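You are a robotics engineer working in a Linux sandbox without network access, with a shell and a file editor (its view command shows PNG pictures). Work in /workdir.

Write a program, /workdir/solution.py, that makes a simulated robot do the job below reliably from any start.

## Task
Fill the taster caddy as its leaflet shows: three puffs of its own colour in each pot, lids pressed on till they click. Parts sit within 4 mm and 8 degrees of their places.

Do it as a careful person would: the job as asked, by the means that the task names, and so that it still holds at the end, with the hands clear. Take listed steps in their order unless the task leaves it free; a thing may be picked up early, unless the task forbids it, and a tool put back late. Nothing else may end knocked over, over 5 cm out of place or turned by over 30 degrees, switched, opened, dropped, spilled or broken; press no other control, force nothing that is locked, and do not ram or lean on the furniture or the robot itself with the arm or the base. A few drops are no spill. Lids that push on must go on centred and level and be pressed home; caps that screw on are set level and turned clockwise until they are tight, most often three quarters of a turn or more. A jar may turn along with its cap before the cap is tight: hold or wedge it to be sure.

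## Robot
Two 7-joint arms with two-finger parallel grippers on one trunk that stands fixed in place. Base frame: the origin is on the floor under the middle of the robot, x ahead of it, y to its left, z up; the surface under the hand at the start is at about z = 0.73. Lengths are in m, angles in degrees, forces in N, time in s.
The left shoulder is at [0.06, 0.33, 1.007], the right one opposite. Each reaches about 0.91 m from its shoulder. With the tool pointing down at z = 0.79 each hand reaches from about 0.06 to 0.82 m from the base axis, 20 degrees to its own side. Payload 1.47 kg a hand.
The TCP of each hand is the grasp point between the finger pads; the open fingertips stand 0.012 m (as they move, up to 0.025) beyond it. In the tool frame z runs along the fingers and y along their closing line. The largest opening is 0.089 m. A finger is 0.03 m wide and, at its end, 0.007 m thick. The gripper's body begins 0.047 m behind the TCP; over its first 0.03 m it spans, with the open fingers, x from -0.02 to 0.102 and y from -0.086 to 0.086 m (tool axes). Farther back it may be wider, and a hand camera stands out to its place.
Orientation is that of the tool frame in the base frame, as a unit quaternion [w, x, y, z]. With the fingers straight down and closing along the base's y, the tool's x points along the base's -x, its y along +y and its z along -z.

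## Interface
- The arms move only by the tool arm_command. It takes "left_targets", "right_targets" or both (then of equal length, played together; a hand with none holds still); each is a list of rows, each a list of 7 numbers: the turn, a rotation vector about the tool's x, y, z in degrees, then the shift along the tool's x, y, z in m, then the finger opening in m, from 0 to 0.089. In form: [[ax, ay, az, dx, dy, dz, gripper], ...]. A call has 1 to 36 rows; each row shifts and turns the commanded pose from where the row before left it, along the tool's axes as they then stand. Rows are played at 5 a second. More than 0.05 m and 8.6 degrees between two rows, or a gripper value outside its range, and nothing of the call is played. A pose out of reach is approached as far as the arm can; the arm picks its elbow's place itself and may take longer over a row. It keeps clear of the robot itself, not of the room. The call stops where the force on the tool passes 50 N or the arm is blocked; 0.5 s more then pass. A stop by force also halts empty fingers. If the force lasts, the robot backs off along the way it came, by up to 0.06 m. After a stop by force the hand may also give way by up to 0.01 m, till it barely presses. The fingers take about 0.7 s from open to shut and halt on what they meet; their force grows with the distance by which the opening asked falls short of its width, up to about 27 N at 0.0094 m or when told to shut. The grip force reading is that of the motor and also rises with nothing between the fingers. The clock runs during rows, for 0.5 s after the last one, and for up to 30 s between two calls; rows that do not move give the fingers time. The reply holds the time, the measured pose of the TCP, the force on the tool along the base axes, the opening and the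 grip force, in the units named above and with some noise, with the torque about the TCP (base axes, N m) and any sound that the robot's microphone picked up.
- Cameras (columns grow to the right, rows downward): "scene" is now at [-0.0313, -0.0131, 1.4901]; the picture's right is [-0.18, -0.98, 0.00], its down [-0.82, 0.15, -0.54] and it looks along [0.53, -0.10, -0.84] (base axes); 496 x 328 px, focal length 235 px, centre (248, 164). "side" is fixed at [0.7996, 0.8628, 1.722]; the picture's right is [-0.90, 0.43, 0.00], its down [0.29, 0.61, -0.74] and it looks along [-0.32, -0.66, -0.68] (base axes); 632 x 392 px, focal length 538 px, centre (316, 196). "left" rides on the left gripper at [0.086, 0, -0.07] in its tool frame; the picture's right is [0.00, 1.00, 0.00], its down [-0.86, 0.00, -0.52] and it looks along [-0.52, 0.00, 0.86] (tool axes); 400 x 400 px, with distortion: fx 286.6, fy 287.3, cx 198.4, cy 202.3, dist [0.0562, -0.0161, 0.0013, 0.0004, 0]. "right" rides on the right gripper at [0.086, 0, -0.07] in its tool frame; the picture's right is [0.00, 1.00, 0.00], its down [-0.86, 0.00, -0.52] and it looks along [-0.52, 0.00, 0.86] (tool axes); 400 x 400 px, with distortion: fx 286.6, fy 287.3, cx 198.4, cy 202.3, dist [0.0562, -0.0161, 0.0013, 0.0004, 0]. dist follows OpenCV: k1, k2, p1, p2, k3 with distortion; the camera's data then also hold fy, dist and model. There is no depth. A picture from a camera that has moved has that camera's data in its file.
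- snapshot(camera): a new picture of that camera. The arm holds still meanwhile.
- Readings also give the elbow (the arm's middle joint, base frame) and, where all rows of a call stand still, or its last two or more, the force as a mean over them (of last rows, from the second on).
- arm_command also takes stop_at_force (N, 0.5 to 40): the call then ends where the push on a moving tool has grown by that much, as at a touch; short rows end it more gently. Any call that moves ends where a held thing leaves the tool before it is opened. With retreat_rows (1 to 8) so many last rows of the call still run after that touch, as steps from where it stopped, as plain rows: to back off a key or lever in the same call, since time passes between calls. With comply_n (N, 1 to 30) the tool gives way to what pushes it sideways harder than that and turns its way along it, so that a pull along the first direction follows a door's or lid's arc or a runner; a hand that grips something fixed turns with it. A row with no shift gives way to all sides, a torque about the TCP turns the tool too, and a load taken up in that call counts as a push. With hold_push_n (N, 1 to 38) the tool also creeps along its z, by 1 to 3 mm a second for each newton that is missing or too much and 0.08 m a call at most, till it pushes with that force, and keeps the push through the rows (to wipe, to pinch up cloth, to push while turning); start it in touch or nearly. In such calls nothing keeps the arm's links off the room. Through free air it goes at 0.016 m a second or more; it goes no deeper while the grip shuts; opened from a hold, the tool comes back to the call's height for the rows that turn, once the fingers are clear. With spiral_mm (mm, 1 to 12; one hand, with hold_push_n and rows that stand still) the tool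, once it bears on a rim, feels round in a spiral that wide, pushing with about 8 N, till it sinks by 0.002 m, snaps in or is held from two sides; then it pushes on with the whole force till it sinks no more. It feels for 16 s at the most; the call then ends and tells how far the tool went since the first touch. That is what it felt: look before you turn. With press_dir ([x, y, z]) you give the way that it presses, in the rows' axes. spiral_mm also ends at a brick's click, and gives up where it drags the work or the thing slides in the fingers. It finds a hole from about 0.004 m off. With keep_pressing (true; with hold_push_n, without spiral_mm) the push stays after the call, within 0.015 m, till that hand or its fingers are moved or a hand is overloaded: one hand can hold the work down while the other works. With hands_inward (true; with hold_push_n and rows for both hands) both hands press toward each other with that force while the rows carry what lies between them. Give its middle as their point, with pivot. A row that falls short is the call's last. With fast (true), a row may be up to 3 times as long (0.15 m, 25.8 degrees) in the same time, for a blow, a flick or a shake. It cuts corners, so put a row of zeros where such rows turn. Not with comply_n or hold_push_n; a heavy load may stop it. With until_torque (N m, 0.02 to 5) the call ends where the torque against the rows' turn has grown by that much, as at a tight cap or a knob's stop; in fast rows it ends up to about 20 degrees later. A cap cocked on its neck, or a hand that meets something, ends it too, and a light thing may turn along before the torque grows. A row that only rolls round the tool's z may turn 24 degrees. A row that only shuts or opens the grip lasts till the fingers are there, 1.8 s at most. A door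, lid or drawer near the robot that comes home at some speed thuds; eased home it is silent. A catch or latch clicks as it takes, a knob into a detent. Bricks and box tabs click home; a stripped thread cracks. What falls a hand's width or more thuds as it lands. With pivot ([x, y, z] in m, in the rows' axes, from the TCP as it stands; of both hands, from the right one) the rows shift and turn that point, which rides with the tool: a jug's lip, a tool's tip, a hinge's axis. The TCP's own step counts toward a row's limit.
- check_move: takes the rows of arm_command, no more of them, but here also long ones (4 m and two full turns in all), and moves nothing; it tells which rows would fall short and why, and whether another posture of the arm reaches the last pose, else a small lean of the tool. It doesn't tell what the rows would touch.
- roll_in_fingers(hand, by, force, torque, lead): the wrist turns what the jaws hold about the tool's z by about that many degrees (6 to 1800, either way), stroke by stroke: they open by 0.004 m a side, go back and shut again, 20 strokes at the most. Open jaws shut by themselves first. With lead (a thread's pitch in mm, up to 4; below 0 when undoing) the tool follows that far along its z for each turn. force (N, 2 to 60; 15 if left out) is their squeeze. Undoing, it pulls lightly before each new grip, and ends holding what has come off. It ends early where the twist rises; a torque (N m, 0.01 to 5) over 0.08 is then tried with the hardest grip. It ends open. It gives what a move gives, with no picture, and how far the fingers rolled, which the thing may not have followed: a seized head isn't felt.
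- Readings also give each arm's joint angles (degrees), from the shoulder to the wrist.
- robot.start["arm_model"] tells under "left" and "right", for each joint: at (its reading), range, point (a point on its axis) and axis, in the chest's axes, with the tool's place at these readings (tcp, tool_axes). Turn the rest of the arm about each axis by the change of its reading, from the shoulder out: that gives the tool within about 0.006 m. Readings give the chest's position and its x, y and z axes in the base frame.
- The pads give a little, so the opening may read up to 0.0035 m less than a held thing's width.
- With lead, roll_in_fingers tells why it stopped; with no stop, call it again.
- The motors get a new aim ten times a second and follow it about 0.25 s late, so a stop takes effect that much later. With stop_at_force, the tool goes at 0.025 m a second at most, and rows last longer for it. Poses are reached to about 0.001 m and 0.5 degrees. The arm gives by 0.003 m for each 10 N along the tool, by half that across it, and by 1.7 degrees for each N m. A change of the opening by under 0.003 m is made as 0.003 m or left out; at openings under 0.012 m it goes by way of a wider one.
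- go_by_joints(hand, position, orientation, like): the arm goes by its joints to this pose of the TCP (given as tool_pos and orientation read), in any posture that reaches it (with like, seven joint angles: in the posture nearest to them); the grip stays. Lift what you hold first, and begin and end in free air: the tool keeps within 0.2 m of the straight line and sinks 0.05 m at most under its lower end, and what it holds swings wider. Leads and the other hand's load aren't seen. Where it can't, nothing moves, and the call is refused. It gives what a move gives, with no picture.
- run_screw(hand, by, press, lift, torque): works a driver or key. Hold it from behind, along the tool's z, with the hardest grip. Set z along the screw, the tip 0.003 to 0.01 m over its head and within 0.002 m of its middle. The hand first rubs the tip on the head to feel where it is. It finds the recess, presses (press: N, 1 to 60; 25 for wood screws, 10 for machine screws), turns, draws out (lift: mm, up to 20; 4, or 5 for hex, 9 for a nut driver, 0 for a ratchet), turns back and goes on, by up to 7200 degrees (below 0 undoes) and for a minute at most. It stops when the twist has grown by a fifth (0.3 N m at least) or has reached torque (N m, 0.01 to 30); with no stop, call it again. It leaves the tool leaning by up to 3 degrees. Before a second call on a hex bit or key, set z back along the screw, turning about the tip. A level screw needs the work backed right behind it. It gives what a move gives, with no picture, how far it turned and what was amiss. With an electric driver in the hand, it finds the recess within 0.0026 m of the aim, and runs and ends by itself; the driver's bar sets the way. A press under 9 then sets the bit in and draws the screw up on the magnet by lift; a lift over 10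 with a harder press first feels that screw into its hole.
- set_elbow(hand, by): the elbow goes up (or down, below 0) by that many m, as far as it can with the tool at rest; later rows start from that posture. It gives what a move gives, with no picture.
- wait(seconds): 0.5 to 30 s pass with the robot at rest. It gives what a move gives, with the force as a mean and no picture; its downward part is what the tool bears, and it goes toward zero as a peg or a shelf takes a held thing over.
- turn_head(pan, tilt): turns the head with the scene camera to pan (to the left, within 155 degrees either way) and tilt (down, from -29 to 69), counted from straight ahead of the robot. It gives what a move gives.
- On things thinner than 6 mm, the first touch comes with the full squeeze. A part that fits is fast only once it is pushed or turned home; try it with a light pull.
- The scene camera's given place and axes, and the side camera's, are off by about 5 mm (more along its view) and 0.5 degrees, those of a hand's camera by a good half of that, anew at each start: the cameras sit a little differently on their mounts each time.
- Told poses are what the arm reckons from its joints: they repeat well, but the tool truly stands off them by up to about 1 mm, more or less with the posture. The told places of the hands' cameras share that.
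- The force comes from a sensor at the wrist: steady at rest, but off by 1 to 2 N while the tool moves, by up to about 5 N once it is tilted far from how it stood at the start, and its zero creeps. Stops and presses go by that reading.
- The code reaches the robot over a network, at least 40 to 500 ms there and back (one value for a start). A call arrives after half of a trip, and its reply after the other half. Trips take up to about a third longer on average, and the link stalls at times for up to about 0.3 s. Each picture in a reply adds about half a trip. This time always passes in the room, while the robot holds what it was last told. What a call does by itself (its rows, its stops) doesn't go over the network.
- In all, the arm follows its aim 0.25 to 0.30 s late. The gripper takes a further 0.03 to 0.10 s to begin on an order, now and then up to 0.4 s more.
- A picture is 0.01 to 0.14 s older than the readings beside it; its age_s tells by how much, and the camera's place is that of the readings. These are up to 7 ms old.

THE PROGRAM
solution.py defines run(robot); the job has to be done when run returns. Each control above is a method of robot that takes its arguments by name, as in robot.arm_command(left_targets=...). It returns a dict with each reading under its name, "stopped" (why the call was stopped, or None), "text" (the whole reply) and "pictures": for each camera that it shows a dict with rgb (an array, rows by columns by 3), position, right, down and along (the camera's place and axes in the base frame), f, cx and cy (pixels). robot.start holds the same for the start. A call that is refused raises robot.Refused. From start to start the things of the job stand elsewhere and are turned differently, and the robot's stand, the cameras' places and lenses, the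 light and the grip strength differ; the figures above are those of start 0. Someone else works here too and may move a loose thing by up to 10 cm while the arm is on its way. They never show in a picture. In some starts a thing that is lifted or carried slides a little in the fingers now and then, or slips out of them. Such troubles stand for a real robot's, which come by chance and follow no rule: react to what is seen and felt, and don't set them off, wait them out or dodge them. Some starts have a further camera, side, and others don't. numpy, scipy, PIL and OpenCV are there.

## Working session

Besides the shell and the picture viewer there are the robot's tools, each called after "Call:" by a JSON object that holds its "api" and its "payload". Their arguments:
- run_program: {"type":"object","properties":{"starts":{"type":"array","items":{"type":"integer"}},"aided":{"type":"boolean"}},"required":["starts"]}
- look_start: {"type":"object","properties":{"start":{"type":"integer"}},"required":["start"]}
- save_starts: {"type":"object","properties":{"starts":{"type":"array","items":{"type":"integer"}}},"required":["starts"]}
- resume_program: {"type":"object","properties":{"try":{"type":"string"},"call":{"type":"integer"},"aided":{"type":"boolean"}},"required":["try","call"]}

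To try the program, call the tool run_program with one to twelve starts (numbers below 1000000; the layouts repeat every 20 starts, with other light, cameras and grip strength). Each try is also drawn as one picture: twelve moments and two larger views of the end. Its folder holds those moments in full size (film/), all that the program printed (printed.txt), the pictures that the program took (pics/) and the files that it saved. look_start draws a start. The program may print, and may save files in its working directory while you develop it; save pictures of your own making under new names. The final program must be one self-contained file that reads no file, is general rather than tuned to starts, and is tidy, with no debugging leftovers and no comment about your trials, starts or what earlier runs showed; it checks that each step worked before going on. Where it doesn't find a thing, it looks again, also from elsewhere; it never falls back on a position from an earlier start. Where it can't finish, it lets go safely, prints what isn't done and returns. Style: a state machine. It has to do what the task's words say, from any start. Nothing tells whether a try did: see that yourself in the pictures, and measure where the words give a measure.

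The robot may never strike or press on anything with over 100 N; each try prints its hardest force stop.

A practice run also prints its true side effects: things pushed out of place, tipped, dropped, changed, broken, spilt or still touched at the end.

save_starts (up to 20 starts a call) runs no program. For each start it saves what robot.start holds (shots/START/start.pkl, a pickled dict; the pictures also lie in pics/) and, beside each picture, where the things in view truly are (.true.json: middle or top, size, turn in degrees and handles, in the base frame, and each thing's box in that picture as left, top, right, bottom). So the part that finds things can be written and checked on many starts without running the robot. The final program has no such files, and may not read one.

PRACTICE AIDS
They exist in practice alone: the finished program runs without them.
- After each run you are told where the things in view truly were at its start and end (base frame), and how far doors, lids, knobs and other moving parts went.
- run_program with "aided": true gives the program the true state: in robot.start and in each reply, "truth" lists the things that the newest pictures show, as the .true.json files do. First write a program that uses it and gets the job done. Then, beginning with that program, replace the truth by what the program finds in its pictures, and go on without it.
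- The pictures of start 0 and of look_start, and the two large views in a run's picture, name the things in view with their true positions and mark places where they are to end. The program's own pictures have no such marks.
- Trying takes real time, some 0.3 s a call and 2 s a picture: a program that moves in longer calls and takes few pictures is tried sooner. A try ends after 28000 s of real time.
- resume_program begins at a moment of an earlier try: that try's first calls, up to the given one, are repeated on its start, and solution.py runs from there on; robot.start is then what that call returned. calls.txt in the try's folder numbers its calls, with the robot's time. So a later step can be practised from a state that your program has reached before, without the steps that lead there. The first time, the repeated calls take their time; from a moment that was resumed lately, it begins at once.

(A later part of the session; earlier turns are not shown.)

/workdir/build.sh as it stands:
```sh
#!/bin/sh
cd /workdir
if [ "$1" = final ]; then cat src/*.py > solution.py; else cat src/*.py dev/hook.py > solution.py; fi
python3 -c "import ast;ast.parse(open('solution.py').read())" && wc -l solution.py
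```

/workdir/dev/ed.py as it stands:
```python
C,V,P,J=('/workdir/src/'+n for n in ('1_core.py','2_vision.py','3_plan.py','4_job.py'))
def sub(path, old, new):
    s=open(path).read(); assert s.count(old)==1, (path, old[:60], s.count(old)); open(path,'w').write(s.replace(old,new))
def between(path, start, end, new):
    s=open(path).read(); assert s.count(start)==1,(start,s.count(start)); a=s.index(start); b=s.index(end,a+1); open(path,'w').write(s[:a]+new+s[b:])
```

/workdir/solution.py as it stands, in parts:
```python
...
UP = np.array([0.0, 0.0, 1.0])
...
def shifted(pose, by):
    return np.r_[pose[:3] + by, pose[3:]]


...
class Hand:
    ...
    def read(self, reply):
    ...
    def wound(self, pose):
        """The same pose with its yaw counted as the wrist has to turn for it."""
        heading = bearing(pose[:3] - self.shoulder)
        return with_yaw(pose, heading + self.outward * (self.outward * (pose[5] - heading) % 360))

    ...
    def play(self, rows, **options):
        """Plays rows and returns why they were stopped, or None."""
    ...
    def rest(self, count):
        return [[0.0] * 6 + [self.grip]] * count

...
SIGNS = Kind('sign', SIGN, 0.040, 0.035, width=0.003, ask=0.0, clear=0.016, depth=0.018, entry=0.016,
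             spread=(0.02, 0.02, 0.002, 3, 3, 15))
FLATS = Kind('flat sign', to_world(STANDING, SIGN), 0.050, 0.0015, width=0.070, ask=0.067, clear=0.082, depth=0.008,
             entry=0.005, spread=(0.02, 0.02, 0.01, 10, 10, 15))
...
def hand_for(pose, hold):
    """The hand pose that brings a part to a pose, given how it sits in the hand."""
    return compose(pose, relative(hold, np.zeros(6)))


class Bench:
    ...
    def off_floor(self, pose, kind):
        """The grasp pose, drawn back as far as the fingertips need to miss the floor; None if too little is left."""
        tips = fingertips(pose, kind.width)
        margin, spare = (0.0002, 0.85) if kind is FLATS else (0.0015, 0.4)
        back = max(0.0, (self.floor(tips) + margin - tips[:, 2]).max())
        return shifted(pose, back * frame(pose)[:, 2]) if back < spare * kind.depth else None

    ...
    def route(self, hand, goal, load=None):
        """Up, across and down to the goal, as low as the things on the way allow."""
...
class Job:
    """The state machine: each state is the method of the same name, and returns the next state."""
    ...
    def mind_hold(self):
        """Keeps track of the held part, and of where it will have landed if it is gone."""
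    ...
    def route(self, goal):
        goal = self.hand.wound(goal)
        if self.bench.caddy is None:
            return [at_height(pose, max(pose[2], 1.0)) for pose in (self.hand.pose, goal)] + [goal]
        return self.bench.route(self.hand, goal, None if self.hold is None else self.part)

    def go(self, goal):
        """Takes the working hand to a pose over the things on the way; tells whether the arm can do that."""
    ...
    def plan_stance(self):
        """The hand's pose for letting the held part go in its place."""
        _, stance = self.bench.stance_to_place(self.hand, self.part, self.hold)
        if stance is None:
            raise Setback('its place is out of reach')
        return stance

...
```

View /tmp/v/m.png

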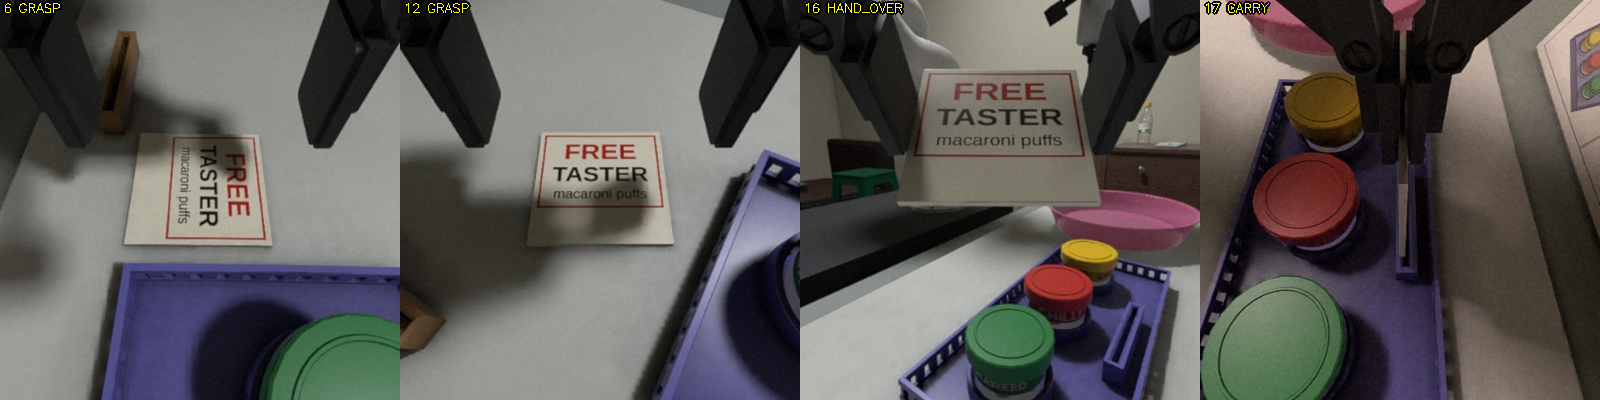

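```bash
cd /workdir; python3 - <<'E'
exec(open('dev/ed.py').read())
sub(V,"ask=0.067, clear=0.082, depth=0.008,","ask=0.067, clear=0.077, depth=0.008,")
sub(P,"margin, spare = (0.0002, 0.85) if kind is FLATS else (0.0015, 0.4)","margin, spare = (0.001, 0.9) if kind is FLATS else (0.0015, 0.4)")
E
cat > dev/exp4.py <<'E'

# ---- experiment: drops of the sign
_run = run
def run(robot):
    rng = np.random.default_rng(int(abs(robot.start['right_tool_pos'][0]) * 1e4) + SEED)
    carry, choose, done = Job.carry, Job.choose, {'n': 0}
    def choose2(job):
        for p in job.bench.puffs:
            if not p.placed: p.placed, p.pose = True, None
        return choose(job)
    def carry2(job):
        part, hand, b = job.part, job.hand, job.bench
        if done['n'] >= DROPS or part.kind is not SIGNS: return carry(job)
        done['n'] += 1; job.setbacks = 0; job.refuted = []
        stance = job.plan_stance(); above = shifted(stance, (part.kind.entry + 0.014) * UP)
        if done['n'] > 1: job.go(hand.wound(hand_for(shifted(b.holder, 0.03 * UP), job.hold)))
        path = job.route(above); f = rng.uniform(0.1, 1.0)
        mid = path[0] + f * (path[1] - path[0])
        n = len(hand.rows([path[0], mid], 0.03))
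        rows = hand.rows([path[0], mid, path[1]], 0.03)[:n + 2] + hand.rest(3)
        for r in rows[n - 2:]: r[6] = 0.008
        hand.play(rows); hand.grip = 0.008
        LOG('DROPPED', part, round(f, 2)); job.mind_hold(); LOG('still held'); return carry(job)
    Job.carry, Job.choose = carry2, choose2
    _run(robot)
SEED, DROPS = 0, 4
E
./build.sh; cat dev/exp4.py >> solution.py
```

```text
1715 solution.py
```

Call:
{"api": "run_program", "payload": {"starts": [41,43,45,47,49,42], "aided": true}}

```text
start 41: the program ran to its end; ended at 688 s after 432 calls; force stops 0; side effects: none; picture: runs/028_start41/film.png
truly, at the start (base frame, m): cheese pot middle [0.451, -0.245, 0.756], turned -147.0 degrees; cheese puff middle [0.59, 0.257, 0.75], turned 48.0 degrees; cheese puff middle [0.549, 0.205, 0.75], turned -173.0 degrees; cheese puff middle [0.617, 0.219, 0.75], turned 59.0 degrees; chilli pot middle [0.454, -0.445, 0.756], turned -28.0 degrees; chilli puff middle [0.581, 0.192, 0.75], turned 155.0 degrees; chilli puff middle [0.564, 0.147, 0.75], turned 119.0 degrees; chilli puff middle [0.622, 0.175, 0.75], turned -62.0 degrees; seaweed pot middle [0.553, -0.465, 0.756], turned 142.0 degrees; seaweed puff middle [0.651, 0.244, 0.75], turned 173.0 degrees; seaweed puff middle [0.671, 0.184, 0.75], turned 153.0 degrees; seaweed puff middle [0.63, 0.133, 0.75], turned -161.0 degrees; taster sign middle [0.724, -0.33, 0.773], turned -90.0 degrees; yellow pot lid middle [0.66, -0.291, 0.743], turned 50.0 degrees; red pot lid middle [0.781, -0.418, 0.742], turned -7.0 degrees; green pot lid middle [0.633, -0.445, 0.743], turned -90.0 degrees
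truly, at the end (base frame, m): cheese pot middle [0.626, -0.004, 0.76], turned -126.0 degrees; cheese puff middle [0.59, 0.257, 0.75], turned 48.0 degrees; cheese puff middle [0.549, 0.205, 0.75], turned -173.0 degrees; cheese puff middle [0.617, 0.219, 0.75], turned 59.0 degrees; chilli pot middle [0.626, -0.08, 0.76], turned 12.0 degrees; chilli puff middle [0.581, 0.192, 0.75], turned 155.0 degrees; chilli puff middle [0.564, 0.147, 0.75], turned 119.0 degrees; chilli puff middle [0.622, 0.175, 0.75], turned -62.0 degrees; seaweed pot middle [0.626, -0.155, 0.76], turned -177.0 degrees; seaweed puff middle [0.651, 0.244, 0.75], turned 173.0 degrees; seaweed puff middle [0.672, 0.185, 0.75], turned 153.0 degrees; seaweed puff middle [0.63, 0.133, 0.75], turned -161.0 degrees; taster sign middle [0.434, 0.025, 0.738], turned 34.0 degrees; yellow pot lid middle [0.626, -0.004, 0.775], turned 50.0 degrees; red pot lid middle [0.626, -0.08, 0.775], turned 123.0 degrees; green pot lid middle [0.626, -0.155, 0.775], turned -60.0 degrees
15 of 16

start 43: the program ran to its end; ended at 1104 s after 746 calls; force stops 0; side effects: none; picture: runs/028_start43/film.png
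truly, at the start (base frame, m): cheese pot middle [0.303, -0.138, 0.756], turned 70.0 degrees; cheese puff middle [0.44, 0.457, 0.75], turned 48.0 degrees; cheese puff middle [0.399, 0.405, 0.75], turned -173.0 degrees; cheese puff middle [0.467, 0.419, 0.75], turned 59.0 degrees; chilli pot middle [0.596, -0.208, 0.756], turned 99.0 degrees; chilli puff middle [0.431, 0.392, 0.75], turned 155.0 degrees; chilli puff middle [0.414, 0.347, 0.75], turned 119.0 degrees; chilli puff middle [0.472, 0.375, 0.75], turned -62.0 degrees; seaweed pot middle [0.401, -0.195, 0.756], turned 93.0 degrees; seaweed puff middle [0.501, 0.444, 0.75], turned 173.0 degrees; seaweed puff middle [0.522, 0.385, 0.75], turned 153.0 degrees; seaweed puff middle [0.48, 0.333, 0.75], turned -161.0 degrees; taster sign middle [0.574, -0.13, 0.773], turned -90.0 degrees; yellow pot lid middle [0.424, -0.083, 0.743], turned -11.0 degrees; red pot lid middle [0.52, -0.145, 0.743], turned -174.0 degrees; green pot lid middle [0.483, -0.245, 0.743], turned -90.0 degrees
truly, at the end (base frame, m): cheese pot middle [0.476, 0.198, 0.76], turned 80.0 degrees; cheese puff middle [0.44, 0.457, 0.75], turned 48.0 degrees; cheese puff middle [0.399, 0.405, 0.75], turned -173.0 degrees; cheese puff middle [0.467, 0.419, 0.75], turned 59.0 degrees; chilli pot middle [0.476, 0.121, 0.76], turned 117.0 degrees; chilli puff middle [0.431, 0.392, 0.75], turned 155.0 degrees; chilli puff middle [0.414, 0.347, 0.75], turned 119.0 degrees; chilli puff middle [0.472, 0.375, 0.75], turned -62.0 degrees; seaweed pot middle [0.477, 0.047, 0.76], turned 114.0 degrees; seaweed puff middle [0.501, 0.444, 0.75], turned 173.0 degrees; seaweed puff middle [0.522, 0.385, 0.75], turned 153.0 degrees; seaweed puff middle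 [0.48, 0.333, 0.75], turned -161.0 degrees; taster sign middle [0.466, -0.094, 0.739], turned 0.0 degrees; yellow pot lid middle [0.476, 0.198, 0.775], turned -11.0 degrees; red pot lid middle [0.476, 0.121, 0.775], turned 156.0 degrees; green pot lid middle [0.477, 0.047, 0.775], turned -62.0 degrees
15 of 16

start 45: the program ran to its end; ended at 755 s after 537 calls; force stops 0; side effects: none; picture: runs/028_start45/film.png
truly, at the start (base frame, m): cheese pot middle [0.311, -0.159, 0.756], turned 158.0 degrees; cheese puff middle [0.44, 0.457, 0.75], turned 48.0 degrees; cheese puff middle [0.399, 0.405, 0.75], turned -173.0 degrees; cheese puff middle [0.467, 0.419, 0.75], turned 59.0 degrees; chilli pot middle [0.402, -0.146, 0.756], turned -112.0 degrees; chilli puff middle [0.431, 0.392, 0.75], turned 155.0 degrees; chilli puff middle [0.414, 0.347, 0.75], turned 119.0 degrees; chilli puff middle [0.472, 0.375, 0.75], turned -62.0 degrees; seaweed pot middle [0.377, -0.266, 0.756], turned -109.0 degrees; seaweed puff middle [0.501, 0.444, 0.75], turned 173.0 degrees; seaweed puff middle [0.522, 0.385, 0.75], turned 153.0 degrees; seaweed puff middle [0.48, 0.333, 0.75], turned -161.0 degrees; taster sign middle [0.574, -0.13, 0.773], turned -90.0 degrees; yellow pot lid middle [0.632, -0.157, 0.741], turned -77.0 degrees; red pot lid middle [0.506, -0.162, 0.743], turned 111.0 degrees; green pot lid middle [0.483, -0.245, 0.743], turned -90.0 degrees
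truly, at the end (base frame, m): cheese pot middle [0.475, 0.198, 0.76], turned -180.0 degrees; cheese puff middle [0.44, 0.457, 0.75], turned 48.0 degrees; cheese puff middle [0.399, 0.405, 0.75], turned -173.0 degrees; cheese puff middle [0.467, 0.419, 0.75], turned 59.0 degrees; chilli pot middle [0.475, 0.121, 0.76], turned -102.0 degrees; chilli puff middle [0.431, 0.392, 0.75], turned 155.0 degrees; chilli puff middle [0.414, 0.347, 0.75], turned 119.0 degrees; chilli puff middle [0.472, 0.375, 0.75], turned -62.0 degrees; seaweed pot middle [0.475, 0.046, 0.76], turned -90.0 degrees; seaweed puff middle [0.501, 0.444, 0.75], turned 173.0 degrees; seaweed puff middle [0.522, 0.385, 0.75], turned 153.0 degrees; seaweed puff middle [0.48, 0.333, 0.75], turned -161.0 degrees; taster sign middle [0.463, -0.087, 0.739], turned -30.0 degrees; yellow pot lid middle [0.475, 0.198, 0.775], turned -67.0 degrees; red pot lid middle [0.475, 0.121, 0.775], turned 90.0 degrees; green pot lid middle [0.475, 0.046, 0.775], turned -71.0 degrees
15 of 16

start 47: the program ran to its end; ended at 970 s after 615 calls; force stops 0; side effects: none; picture: runs/028_start47/film.png
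truly, at the start (base frame, m): cheese pot middle [0.23, 0.096, 0.753], turned 84.0 degrees; cheese puff middle [0.39, 0.407, 0.75], turned 49.0 degrees; cheese puff middle [0.349, 0.355, 0.75], turned -173.0 degrees; cheese puff middle [0.417, 0.369, 0.75], turned 59.0 degrees; chilli pot middle [0.279, -0.132, 0.756], turned 39.0 degrees; chilli puff middle [0.381, 0.342, 0.75], turned 155.0 degrees; chilli puff middle [0.364, 0.297, 0.75], turned 119.0 degrees; chilli puff middle [0.422, 0.325, 0.75], turned -62.0 degrees; seaweed pot middle [0.362, -0.283, 0.756], turned 178.0 degrees; seaweed puff middle [0.451, 0.394, 0.75], turned 173.0 degrees; seaweed puff middle [0.471, 0.335, 0.75], turned 153.0 degrees; seaweed puff middle [0.43, 0.283, 0.75], turned -161.0 degrees; taster sign middle [0.524, -0.18, 0.773], turned -90.0 degrees; yellow pot lid middle [0.256, -0.014, 0.743], turned -62.0 degrees; red pot lid middle [0.433, -0.205, 0.743], turned -90.0 degrees; green pot lid middle [0.433, -0.295, 0.743], turned -90.0 degrees
truly, at the end (base frame, m): cheese pot middle [0.425, 0.147, 0.76], turned 116.0 degrees; cheese puff middle [0.39, 0.407, 0.75], turned 49.0 degrees; cheese puff middle [0.349, 0.355, 0.75], turned -173.0 degrees; cheese puff middle [0.417, 0.369, 0.75], turned 59.0 degrees; chilli pot middle [0.425, 0.07, 0.76], turned 29.0 degrees; chilli puff middle [0.381, 0.342, 0.75], turned 155.0 degrees; chilli puff middle [0.364, 0.297, 0.75], turned 119.0 degrees; chilli puff middle [0.422, 0.325, 0.75], turned -62.0 degrees; seaweed pot middle [0.425, -0.006, 0.76], turned -153.0 degrees; seaweed puff middle [0.451, 0.394, 0.75], turned 173.0 degrees; seaweed puff middle [0.471, 0.335, 0.75], turned 153.0 degrees; seaweed puff middle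 [0.43, 0.283, 0.75], turned -161.0 degrees; taster sign middle [0.416, -0.141, 0.739], turned -45.0 degrees; yellow pot lid middle [0.425, 0.147, 0.775], turned -62.0 degrees; red pot lid middle [0.425, 0.07, 0.775], turned -79.0 degrees; green pot lid middle [0.425, -0.006, 0.775], turned -70.0 degrees
15 of 16

start 49: the program ran to its end; ended at 737 s after 529 calls; force stops 0; side effects: none; picture: runs/028_start49/film.png
truly, at the start (base frame, m): cheese pot middle [0.324, -0.472, 0.753], turned -108.0 degrees; cheese puff middle [0.44, 0.307, 0.75], turned 48.0 degrees; cheese puff middle [0.399, 0.255, 0.75], turned -173.0 degrees; cheese puff middle [0.467, 0.269, 0.75], turned 59.0 degrees; chilli pot middle [0.554, -0.366, 0.756], turned 2.0 degrees; chilli puff middle [0.431, 0.242, 0.75], turned 155.0 degrees; chilli puff middle [0.414, 0.197, 0.75], turned 119.0 degrees; chilli puff middle [0.472, 0.225, 0.75], turned -62.0 degrees; seaweed pot middle [0.364, -0.386, 0.756], turned -142.0 degrees; seaweed puff middle [0.501, 0.294, 0.75], turned 173.0 degrees; seaweed puff middle [0.521, 0.235, 0.75], turned 153.0 degrees; seaweed puff middle [0.48, 0.183, 0.75], turned -161.0 degrees; taster sign middle [0.574, -0.28, 0.773], turned -90.0 degrees; yellow pot lid middle [0.334, -0.021, 0.743], turned 176.0 degrees; red pot lid middle [0.32, -0.301, 0.743], turned 93.0 degrees; green pot lid middle [0.483, -0.395, 0.743], turned -90.0 degrees
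truly, at the end (base frame, m): cheese pot middle [0.476, 0.046, 0.76], turned -38.0 degrees; cheese puff middle [0.44, 0.307, 0.75], turned 48.0 degrees; cheese puff middle [0.399, 0.255, 0.75], turned -173.0 degrees; cheese puff middle [0.467, 0.269, 0.75], turned 59.0 degrees; chilli pot middle [0.476, -0.03, 0.76], turned 34.0 degrees; chilli puff middle [0.431, 0.242, 0.75], turned 155.0 degrees; chilli puff middle [0.414, 0.197, 0.75], turned 119.0 degrees; chilli puff middle [0.472, 0.225, 0.75], turned -62.0 degrees; seaweed pot middle [0.476, -0.106, 0.76], turned -101.0 degrees; seaweed puff middle [0.501, 0.294, 0.75], turned 173.0 degrees; seaweed puff middle [0.522, 0.235, 0.75], turned 153.0 degrees; seaweed puff middle [0.48, 0.183, 0.75], turned -161.0 degrees; taster sign middle [0.467, -0.24, 0.739], turned -60.0 degrees; yellow pot lid middle [0.476, 0.046, 0.775], turned 166.0 degrees; red pot lid middle [0.476, -0.03, 0.775], turned 114.0 degrees; green pot lid middle [0.476, -0.106, 0.775], turned -50.0 degrees
15 of 16

start 42: the program ran to its end; ended at 714 s after 478 calls; force stops 0; side effects: none; picture: runs/028_start42/film.png
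truly, at the start (base frame, m): cheese pot middle [0.667, -0.4, 0.756], turned 133.0 degrees; cheese puff middle [0.54, 0.357, 0.75], turned 48.0 degrees; cheese puff middle [0.499, 0.305, 0.75], turned -173.0 degrees; cheese puff middle [0.567, 0.319, 0.75], turned 59.0 degrees; chilli pot middle [0.42, 0.014, 0.756], turned 56.0 degrees; chilli puff middle [0.531, 0.292, 0.75], turned 155.0 degrees; chilli puff middle [0.514, 0.247, 0.75], turned 119.0 degrees; chilli puff middle [0.572, 0.275, 0.75], turned -62.0 degrees; seaweed pot middle [0.475, -0.27, 0.756], turned 60.0 degrees; seaweed puff middle [0.601, 0.344, 0.75], turned 173.0 degrees; seaweed puff middle [0.621, 0.285, 0.75], turned 153.0 degrees; seaweed puff middle [0.58, 0.233, 0.75], turned -161.0 degrees; taster sign middle [0.674, -0.23, 0.773], turned -90.0 degrees; yellow pot lid middle [0.651, -0.147, 0.743], turned -1.0 degrees; red pot lid middle [0.399, -0.092, 0.743], turned -115.0 degrees; green pot lid middle [0.53, -0.367, 0.743], turned 132.0 degrees
truly, at the end (base frame, m): cheese pot middle [0.576, 0.095, 0.76], turned -177.0 degrees; cheese puff middle [0.54, 0.357, 0.75], turned 48.0 degrees; cheese puff middle [0.499, 0.305, 0.75], turned -173.0 degrees; cheese puff middle [0.567, 0.319, 0.75], turned 59.0 degrees; chilli pot middle [0.577, 0.021, 0.76], turned 45.0 degrees; chilli puff middle [0.531, 0.292, 0.75], turned 155.0 degrees; chilli puff middle [0.514, 0.247, 0.75], turned 119.0 degrees; chilli puff middle [0.572, 0.275, 0.75], turned -62.0 degrees; seaweed pot middle [0.575, -0.056, 0.76], turned 82.0 degrees; seaweed puff middle [0.601, 0.344, 0.75], turned 173.0 degrees; seaweed puff middle [0.622, 0.285, 0.75], turned 153.0 degrees; seaweed puff middle [0.58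, 0.233, 0.75], turned -161.0 degrees; taster sign middle [0.523, -0.018, 0.757], turned 130.0 degrees; yellow pot lid middle [0.576, 0.095, 0.775], turned 10.0 degrees; red pot lid middle [0.577, 0.021, 0.775], turned -126.0 degrees; green pot lid middle [0.575, -0.056, 0.775], turned 162.0 degrees
15 of 16
```

```bash
cd /workdir; ls runs | tail -20; wc -l src/*.py; for s in 43; do sed -n '/DROPPED/,$p' runs/028_start$s/log.txt | cut -c1-220 | head -120; done
```

```text
025_start28
026_start28
026_start40
026_start41
026_start42
026_start43
026_start44
026_start45
026_start46
026_start47
026_start49
026_start50
026_start51
027_start46
028_start41
028_start42
028_start43
028_start45
028_start47
028_start49
  328 src/1_core.py
  469 src/2_vision.py
  265 src/3_plan.py
  578 src/4_job.py
 1640 total
[344 522s] DROPPED the sign 0.7
[344 522s] !! CARRY, the sign: it slipped out of the fingers
[346 525s] recover the sign -> LOCATE #56 
[349 529s]    MOVED taster sign [0.574, -0.13, 0.773] -> [0.591, -0.003, 0.739] tilt 90
[352 534s] locate the sign -> SEARCH #58 at [0.5355 0.0948 0.7773] err [-55.5  97.8  38.3] tilt 0/90
[359 542s] search the sign -> LOCATE #60 at [ 0.5921 -0.0026  0.7381] err [ 1.1  0.4 -0.9] tilt 1/90
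[365 549s] locate the sign -> GRASP #62 at [ 0.5912 -0.0028  0.7392] err [0.2 0.2 0.2] tilt 1/90
[371 559s]    feel [ 0.5 -0.1 -0.2] f [ 1.   0.2 -0.3]
[378 568s] grasp the sign -> HAND_OVER #63  right hand [ 0.  1. -0.] w 0.0694 hold [ -0.5   0.  -19. ] [ 0.  -0.2  0.1]
[380 572s]    stopped stopped in row 18 (right hand): the held thing left the tool; the comm w 0.0694
[380 572s] !! HAND_OVER, the sign: it slipped out of the fingers
[382 575s] recover the sign -> LOCATE #63 
[385 578s]    MOVED taster sign [0.591, -0.003, 0.739] -> [0.518, -0.002, 0.764] tilt 118
[391 588s] locate the sign -> GRASP #66 at [ 0.5184 -0.0028  0.7637] err [ 0.4 -0.8 -0.3] tilt 33/118
[396 597s]    feel [ 0.  -1.2 -0.6] f [ 0.9  0.  -0.3]
[401 602s] !! GRASP, the sign: it is not between the fingers
[403 606s] recover the sign -> LOCATE #66 
[409 614s] locate the sign -> GRASP #68 at [ 0.5194 -0.0031  0.7631] err [ 0.4 -1.1 -0.9] tilt 32/117
[415 627s]    feel [-0.3  0.2 -0.4] f [ 1.1  0.1 -1.1]
[420 632s]    stopped stopped in row 1 (right hand): the held thing left the tool; the comma w 0.0771
[420 632s] !! GRASP, the sign: it is not between the fingers
[422 635s] recover the sign -> LOCATE #68 
[428 644s] locate the sign -> GRASP #70 at [ 0.5219 -0.0026  0.7627] err [-0.1 -0.6 -0.3] tilt 31/117
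[436 658s]    feel [0.4 0.1 0.1] f [ 1.1  0.5 -0.6]
[441 664s]    stopped stopped in row 2 (right hand): the held thing left the tool; the comma w 0.0771
[441 664s] !! GRASP, the sign: it is not between the fingers
[443 667s] recover the sign -> LOCATE #70 
[446 670s]    MOVED taster sign [0.522, -0.002, 0.763] -> [0.527, -0.002, 0.758] tilt 90
[449 676s] locate the sign -> GRASP #72 at [ 0.5269 -0.0032  0.758 ] err [-0.1 -1.2  0. ] tilt 1/90
[449 676s] !! GRASP, the sign: no way to grip it
[451 679s] recover the sign -> LOCATE #72 
[457 685s] locate the sign -> GRASP #74 at [ 0.5269 -0.0033  0.7585] err [-0.1 -1.3  0.5] tilt 1/90
[465 700s]    feel [-0.8 -0.2 -0.5] f [ 0.7  0.4 -0.6]
[469 706s] grasp the sign -> SET_RIGHT #75  right hand [ -5. -18. -18.] w 0.0701 hold [ -1.5   0.  -13.1] [ -0.1  18.7 -90. ]
[476 717s]    feel [0.2 1.1 1.4] f [ 1.   0.8 -0.2]
[478 720s] set_right the sign -> LOCATE #75 
[481 722s]    MOVED taster sign [0.527, -0.002, 0.758] -> [0.467, -0.09, 0.739] tilt 90
[484 727s] locate the sign -> GRASP #77 at [ 0.467  -0.0899  0.7389] err [-0.   0.1 -0.1] tilt 1/90
[493 742s]    feel [-0.2 -0.2  0.1] f [ 1.2  0.6 -0.4]
[497 746s] !! GRASP, the sign: it is not between the fingers
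[499 750s] recover the sign -> LOCATE #78 
[505 756s] locate the sign -> GRASP #80 at [ 0.4691 -0.0922  0.7395] err [ 0.1 -0.2  0.5] tilt 1/90
[514 769s]    feel [-0.8  0.2  0.2] f [ 0.8  0.2 -0.7]
[518 774s] grasp the sign -> HAND_OVER #81  right hand [   1.   -1. -135.] w 0.0694 hold [ -0.6   0.  -18.8] [-0.4  0.2 -0.1]
[521 780s]    inhand [0.7 0.2 0.3] [-0.1 -0.5]
[524 788s]    feel [ 0.4  0.4 -0.2] f [-1.4 -1.  -1.3]
[533 806s] hand_over the sign -> CARRY #82  left hand [-37. -26.  35.] w 0.0029 hold [  0.    0.  -41.7] [ -0.   0. -90.]
[536 814s] DROPPED the sign 0.87
[536 814s] !! CARRY, the sign: it slipped out of the fingers
[538 817s] recover the sign -> CHECK #82 
[538 817s] check the sign -> LOCATE #82 at [0.5316 0.1199 0.7765] err [  89.6  108.9 -130.5] tilt 0/44
[541 821s]    MOVED taster sign [0.442, 0.011, 0.907] -> [0.521, 0.037, 0.766] tilt 47
[544 828s] locate the sign -> SEARCH #84 at [0.5316 0.1199 0.7765] err [10.6 82.9 10.5] tilt 0/47
[549 835s] search the sign -> LOCATE #85 at [0.5204 0.0377 0.7639] err [-0.6  0.7 -2.1] tilt 43/47
[555 842s] locate the sign -> GRASP #87 at [0.5205 0.0367 0.7663] err [-0.5 -0.3  0.3] tilt 44/47
[560 850s]    feel [-0.5  0.1 -0.1] f [-0.2 -0.6  0.5]
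[564 856s] grasp the sign -> SET_RIGHT #87  left hand [ -0. -10. 179.] w 0.0701 hold [  1.4   0.  -11.7] [ -0.1 -53.5  -0.1]
[571 868s]    feel [ 0.2 -0.6 15.9] f [-0.9 -1.2  0. ]
[574 872s]    feel [-0.1 -0.4 16.5] f [-0.6 -1.8 -1.9]
[577 877s]    feel [-0.1 -0.3 14.5] f [-0.9 -1.6 -0.8]
[583 884s]    feel [-0.4 -0.4 16.2] f [-1.  -0.8 -1. ]
[589 892s]    feel [-0.4 -0.6 15.1] f [-1.2 -0.8 -0.6]
[595 899s]    feel [-0.2 -0.6 16.8] f [-0.9 -1.3 -0.9]
[601 907s]    feel [-0.4  0.1 14.4] f [-0.9 -1.  -1. ]
[607 914s]    feel [-1.3  0.5 17.3] f [-1.  -0.8 -1.2]
[613 922s]    feel [-0.2 -0.9 13.2] f [-1.  -0.9 -1.2]
[614 924s] !! SET_RIGHT, the sign: something is in the way
[614 924s] recover the sign -> SET_RIGHT #87 
[619 930s]    feel [ 0.7 -0.3 15.4] f [-1.2 -1.6 -1.6]
[625 937s]    feel [-0.3  0.5 17. ] f [-0.8 -0.7 -1.1]
[631 945s]    feel [ 0.1 -0.8 14.8] f [-1.  -0.9 -0.9]
[637 952s]    feel [ 0.8 -0.7 15.4] f [-1.1 -0.6 -1.4]
[643 960s]    feel [ 0.7 -0.2 15.6] f [-1.1 -0.9 -1.1]
[647 965s]    feel [-0.9 -1.  16.7] f [-0.8 -0.6 -0.9]
[650 970s]    feel [ 0.4 -0.5 14.1] f [-0.9 -1.  -1.1]
[653 974s]    feel [-0.5 -0.4 17.4] f [-1.  -0.6 -0.8]
[659 982s]    feel [ 0.  -0.7 13.7] f [-1.1 -1.  -0.8]
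[660 984s] !! SET_RIGHT, the sign: something is in the way
[660 984s] recover the sign -> SET_RIGHT #87 
[662 986s]    feel [ 0.5  0.5 16.3] f [-0.9 -1.  -0.6]
[668 994s]    feel [-0.4 -0.8 15.6] f [-1.  -1.2 -1.8]
[671 998s]    feel [-0.3 -0.5 15.1] f [-1.4 -0.6 -1.6]
[677 1006s]    feel [-0.1  0.1 15.9] f [-0.9 -0.8 -1.2]
[680 1010s]    feel [-0.4 -0.  15.8] f [-1.4 -0.5 -2. ]
[686 1018s]    feel [ 0.1 -0.9 16.3] f [-1.  -0.8 -1.3]
[689 1023s]    feel [-0.6 -1.2 13.3] f [-1.4 -1.1 -1.7]
[694 1029s]    feel [ 0.2 -0.3 17.6] f [-1.5 -1.3 -1.2]
[700 1037s]    feel [ 0.3 -1.1 12.5] f [-1.3 -1.2 -1.7]
[701 1038s] !! SET_RIGHT, the sign: something is in the way
[701 1038s] recover the sign -> SET_RIGHT #87 
[703 1041s]    feel [-0.2  0.1 15.8] f [-1.5 -0.3 -1.8]
[706 1046s]    feel [ 0.4 -1.4 15.1] f [-1.3 -1.1 -1.7]
[712 1054s]    feel [ 0.  -1.1 14.1] f [-1.4 -0.6 -1.1]
[717 1060s]    feel [ 0.4 -0.7 14.6] f [-1.7 -2.  -1.5]
[720 1064s]    feel [-0.1 -0.7 15. ] f [-0.8 -0.8 -1.1]
[723 1069s]    feel [ 0.3 -1.  15.6] f [-0.9 -0.8 -0.5]
[729 1076s]    feel [ 0.5  0.2 14.5] f [-1.3 -0.6 -1.6]
[735 1084s]    feel [ 0.2  0.2 17.5] f [-0.9 -0.7 -1.6]
[741 1093s]    feel [-0.2 -0.4 13.4] f [-1.2 -0.6 -1.7]
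[742 1094s] !! SET_RIGHT, the sign: something is in the way
[742 1094s] recover the sign -> GIVEN_UP #87 
[743 1096s]    feel [ 0.2 -0.7 31.9] f [-1.3 -1.  -2. ]
[746 1104s] !! Not in place: the sign
[746 1104s] end 87 pictures
```

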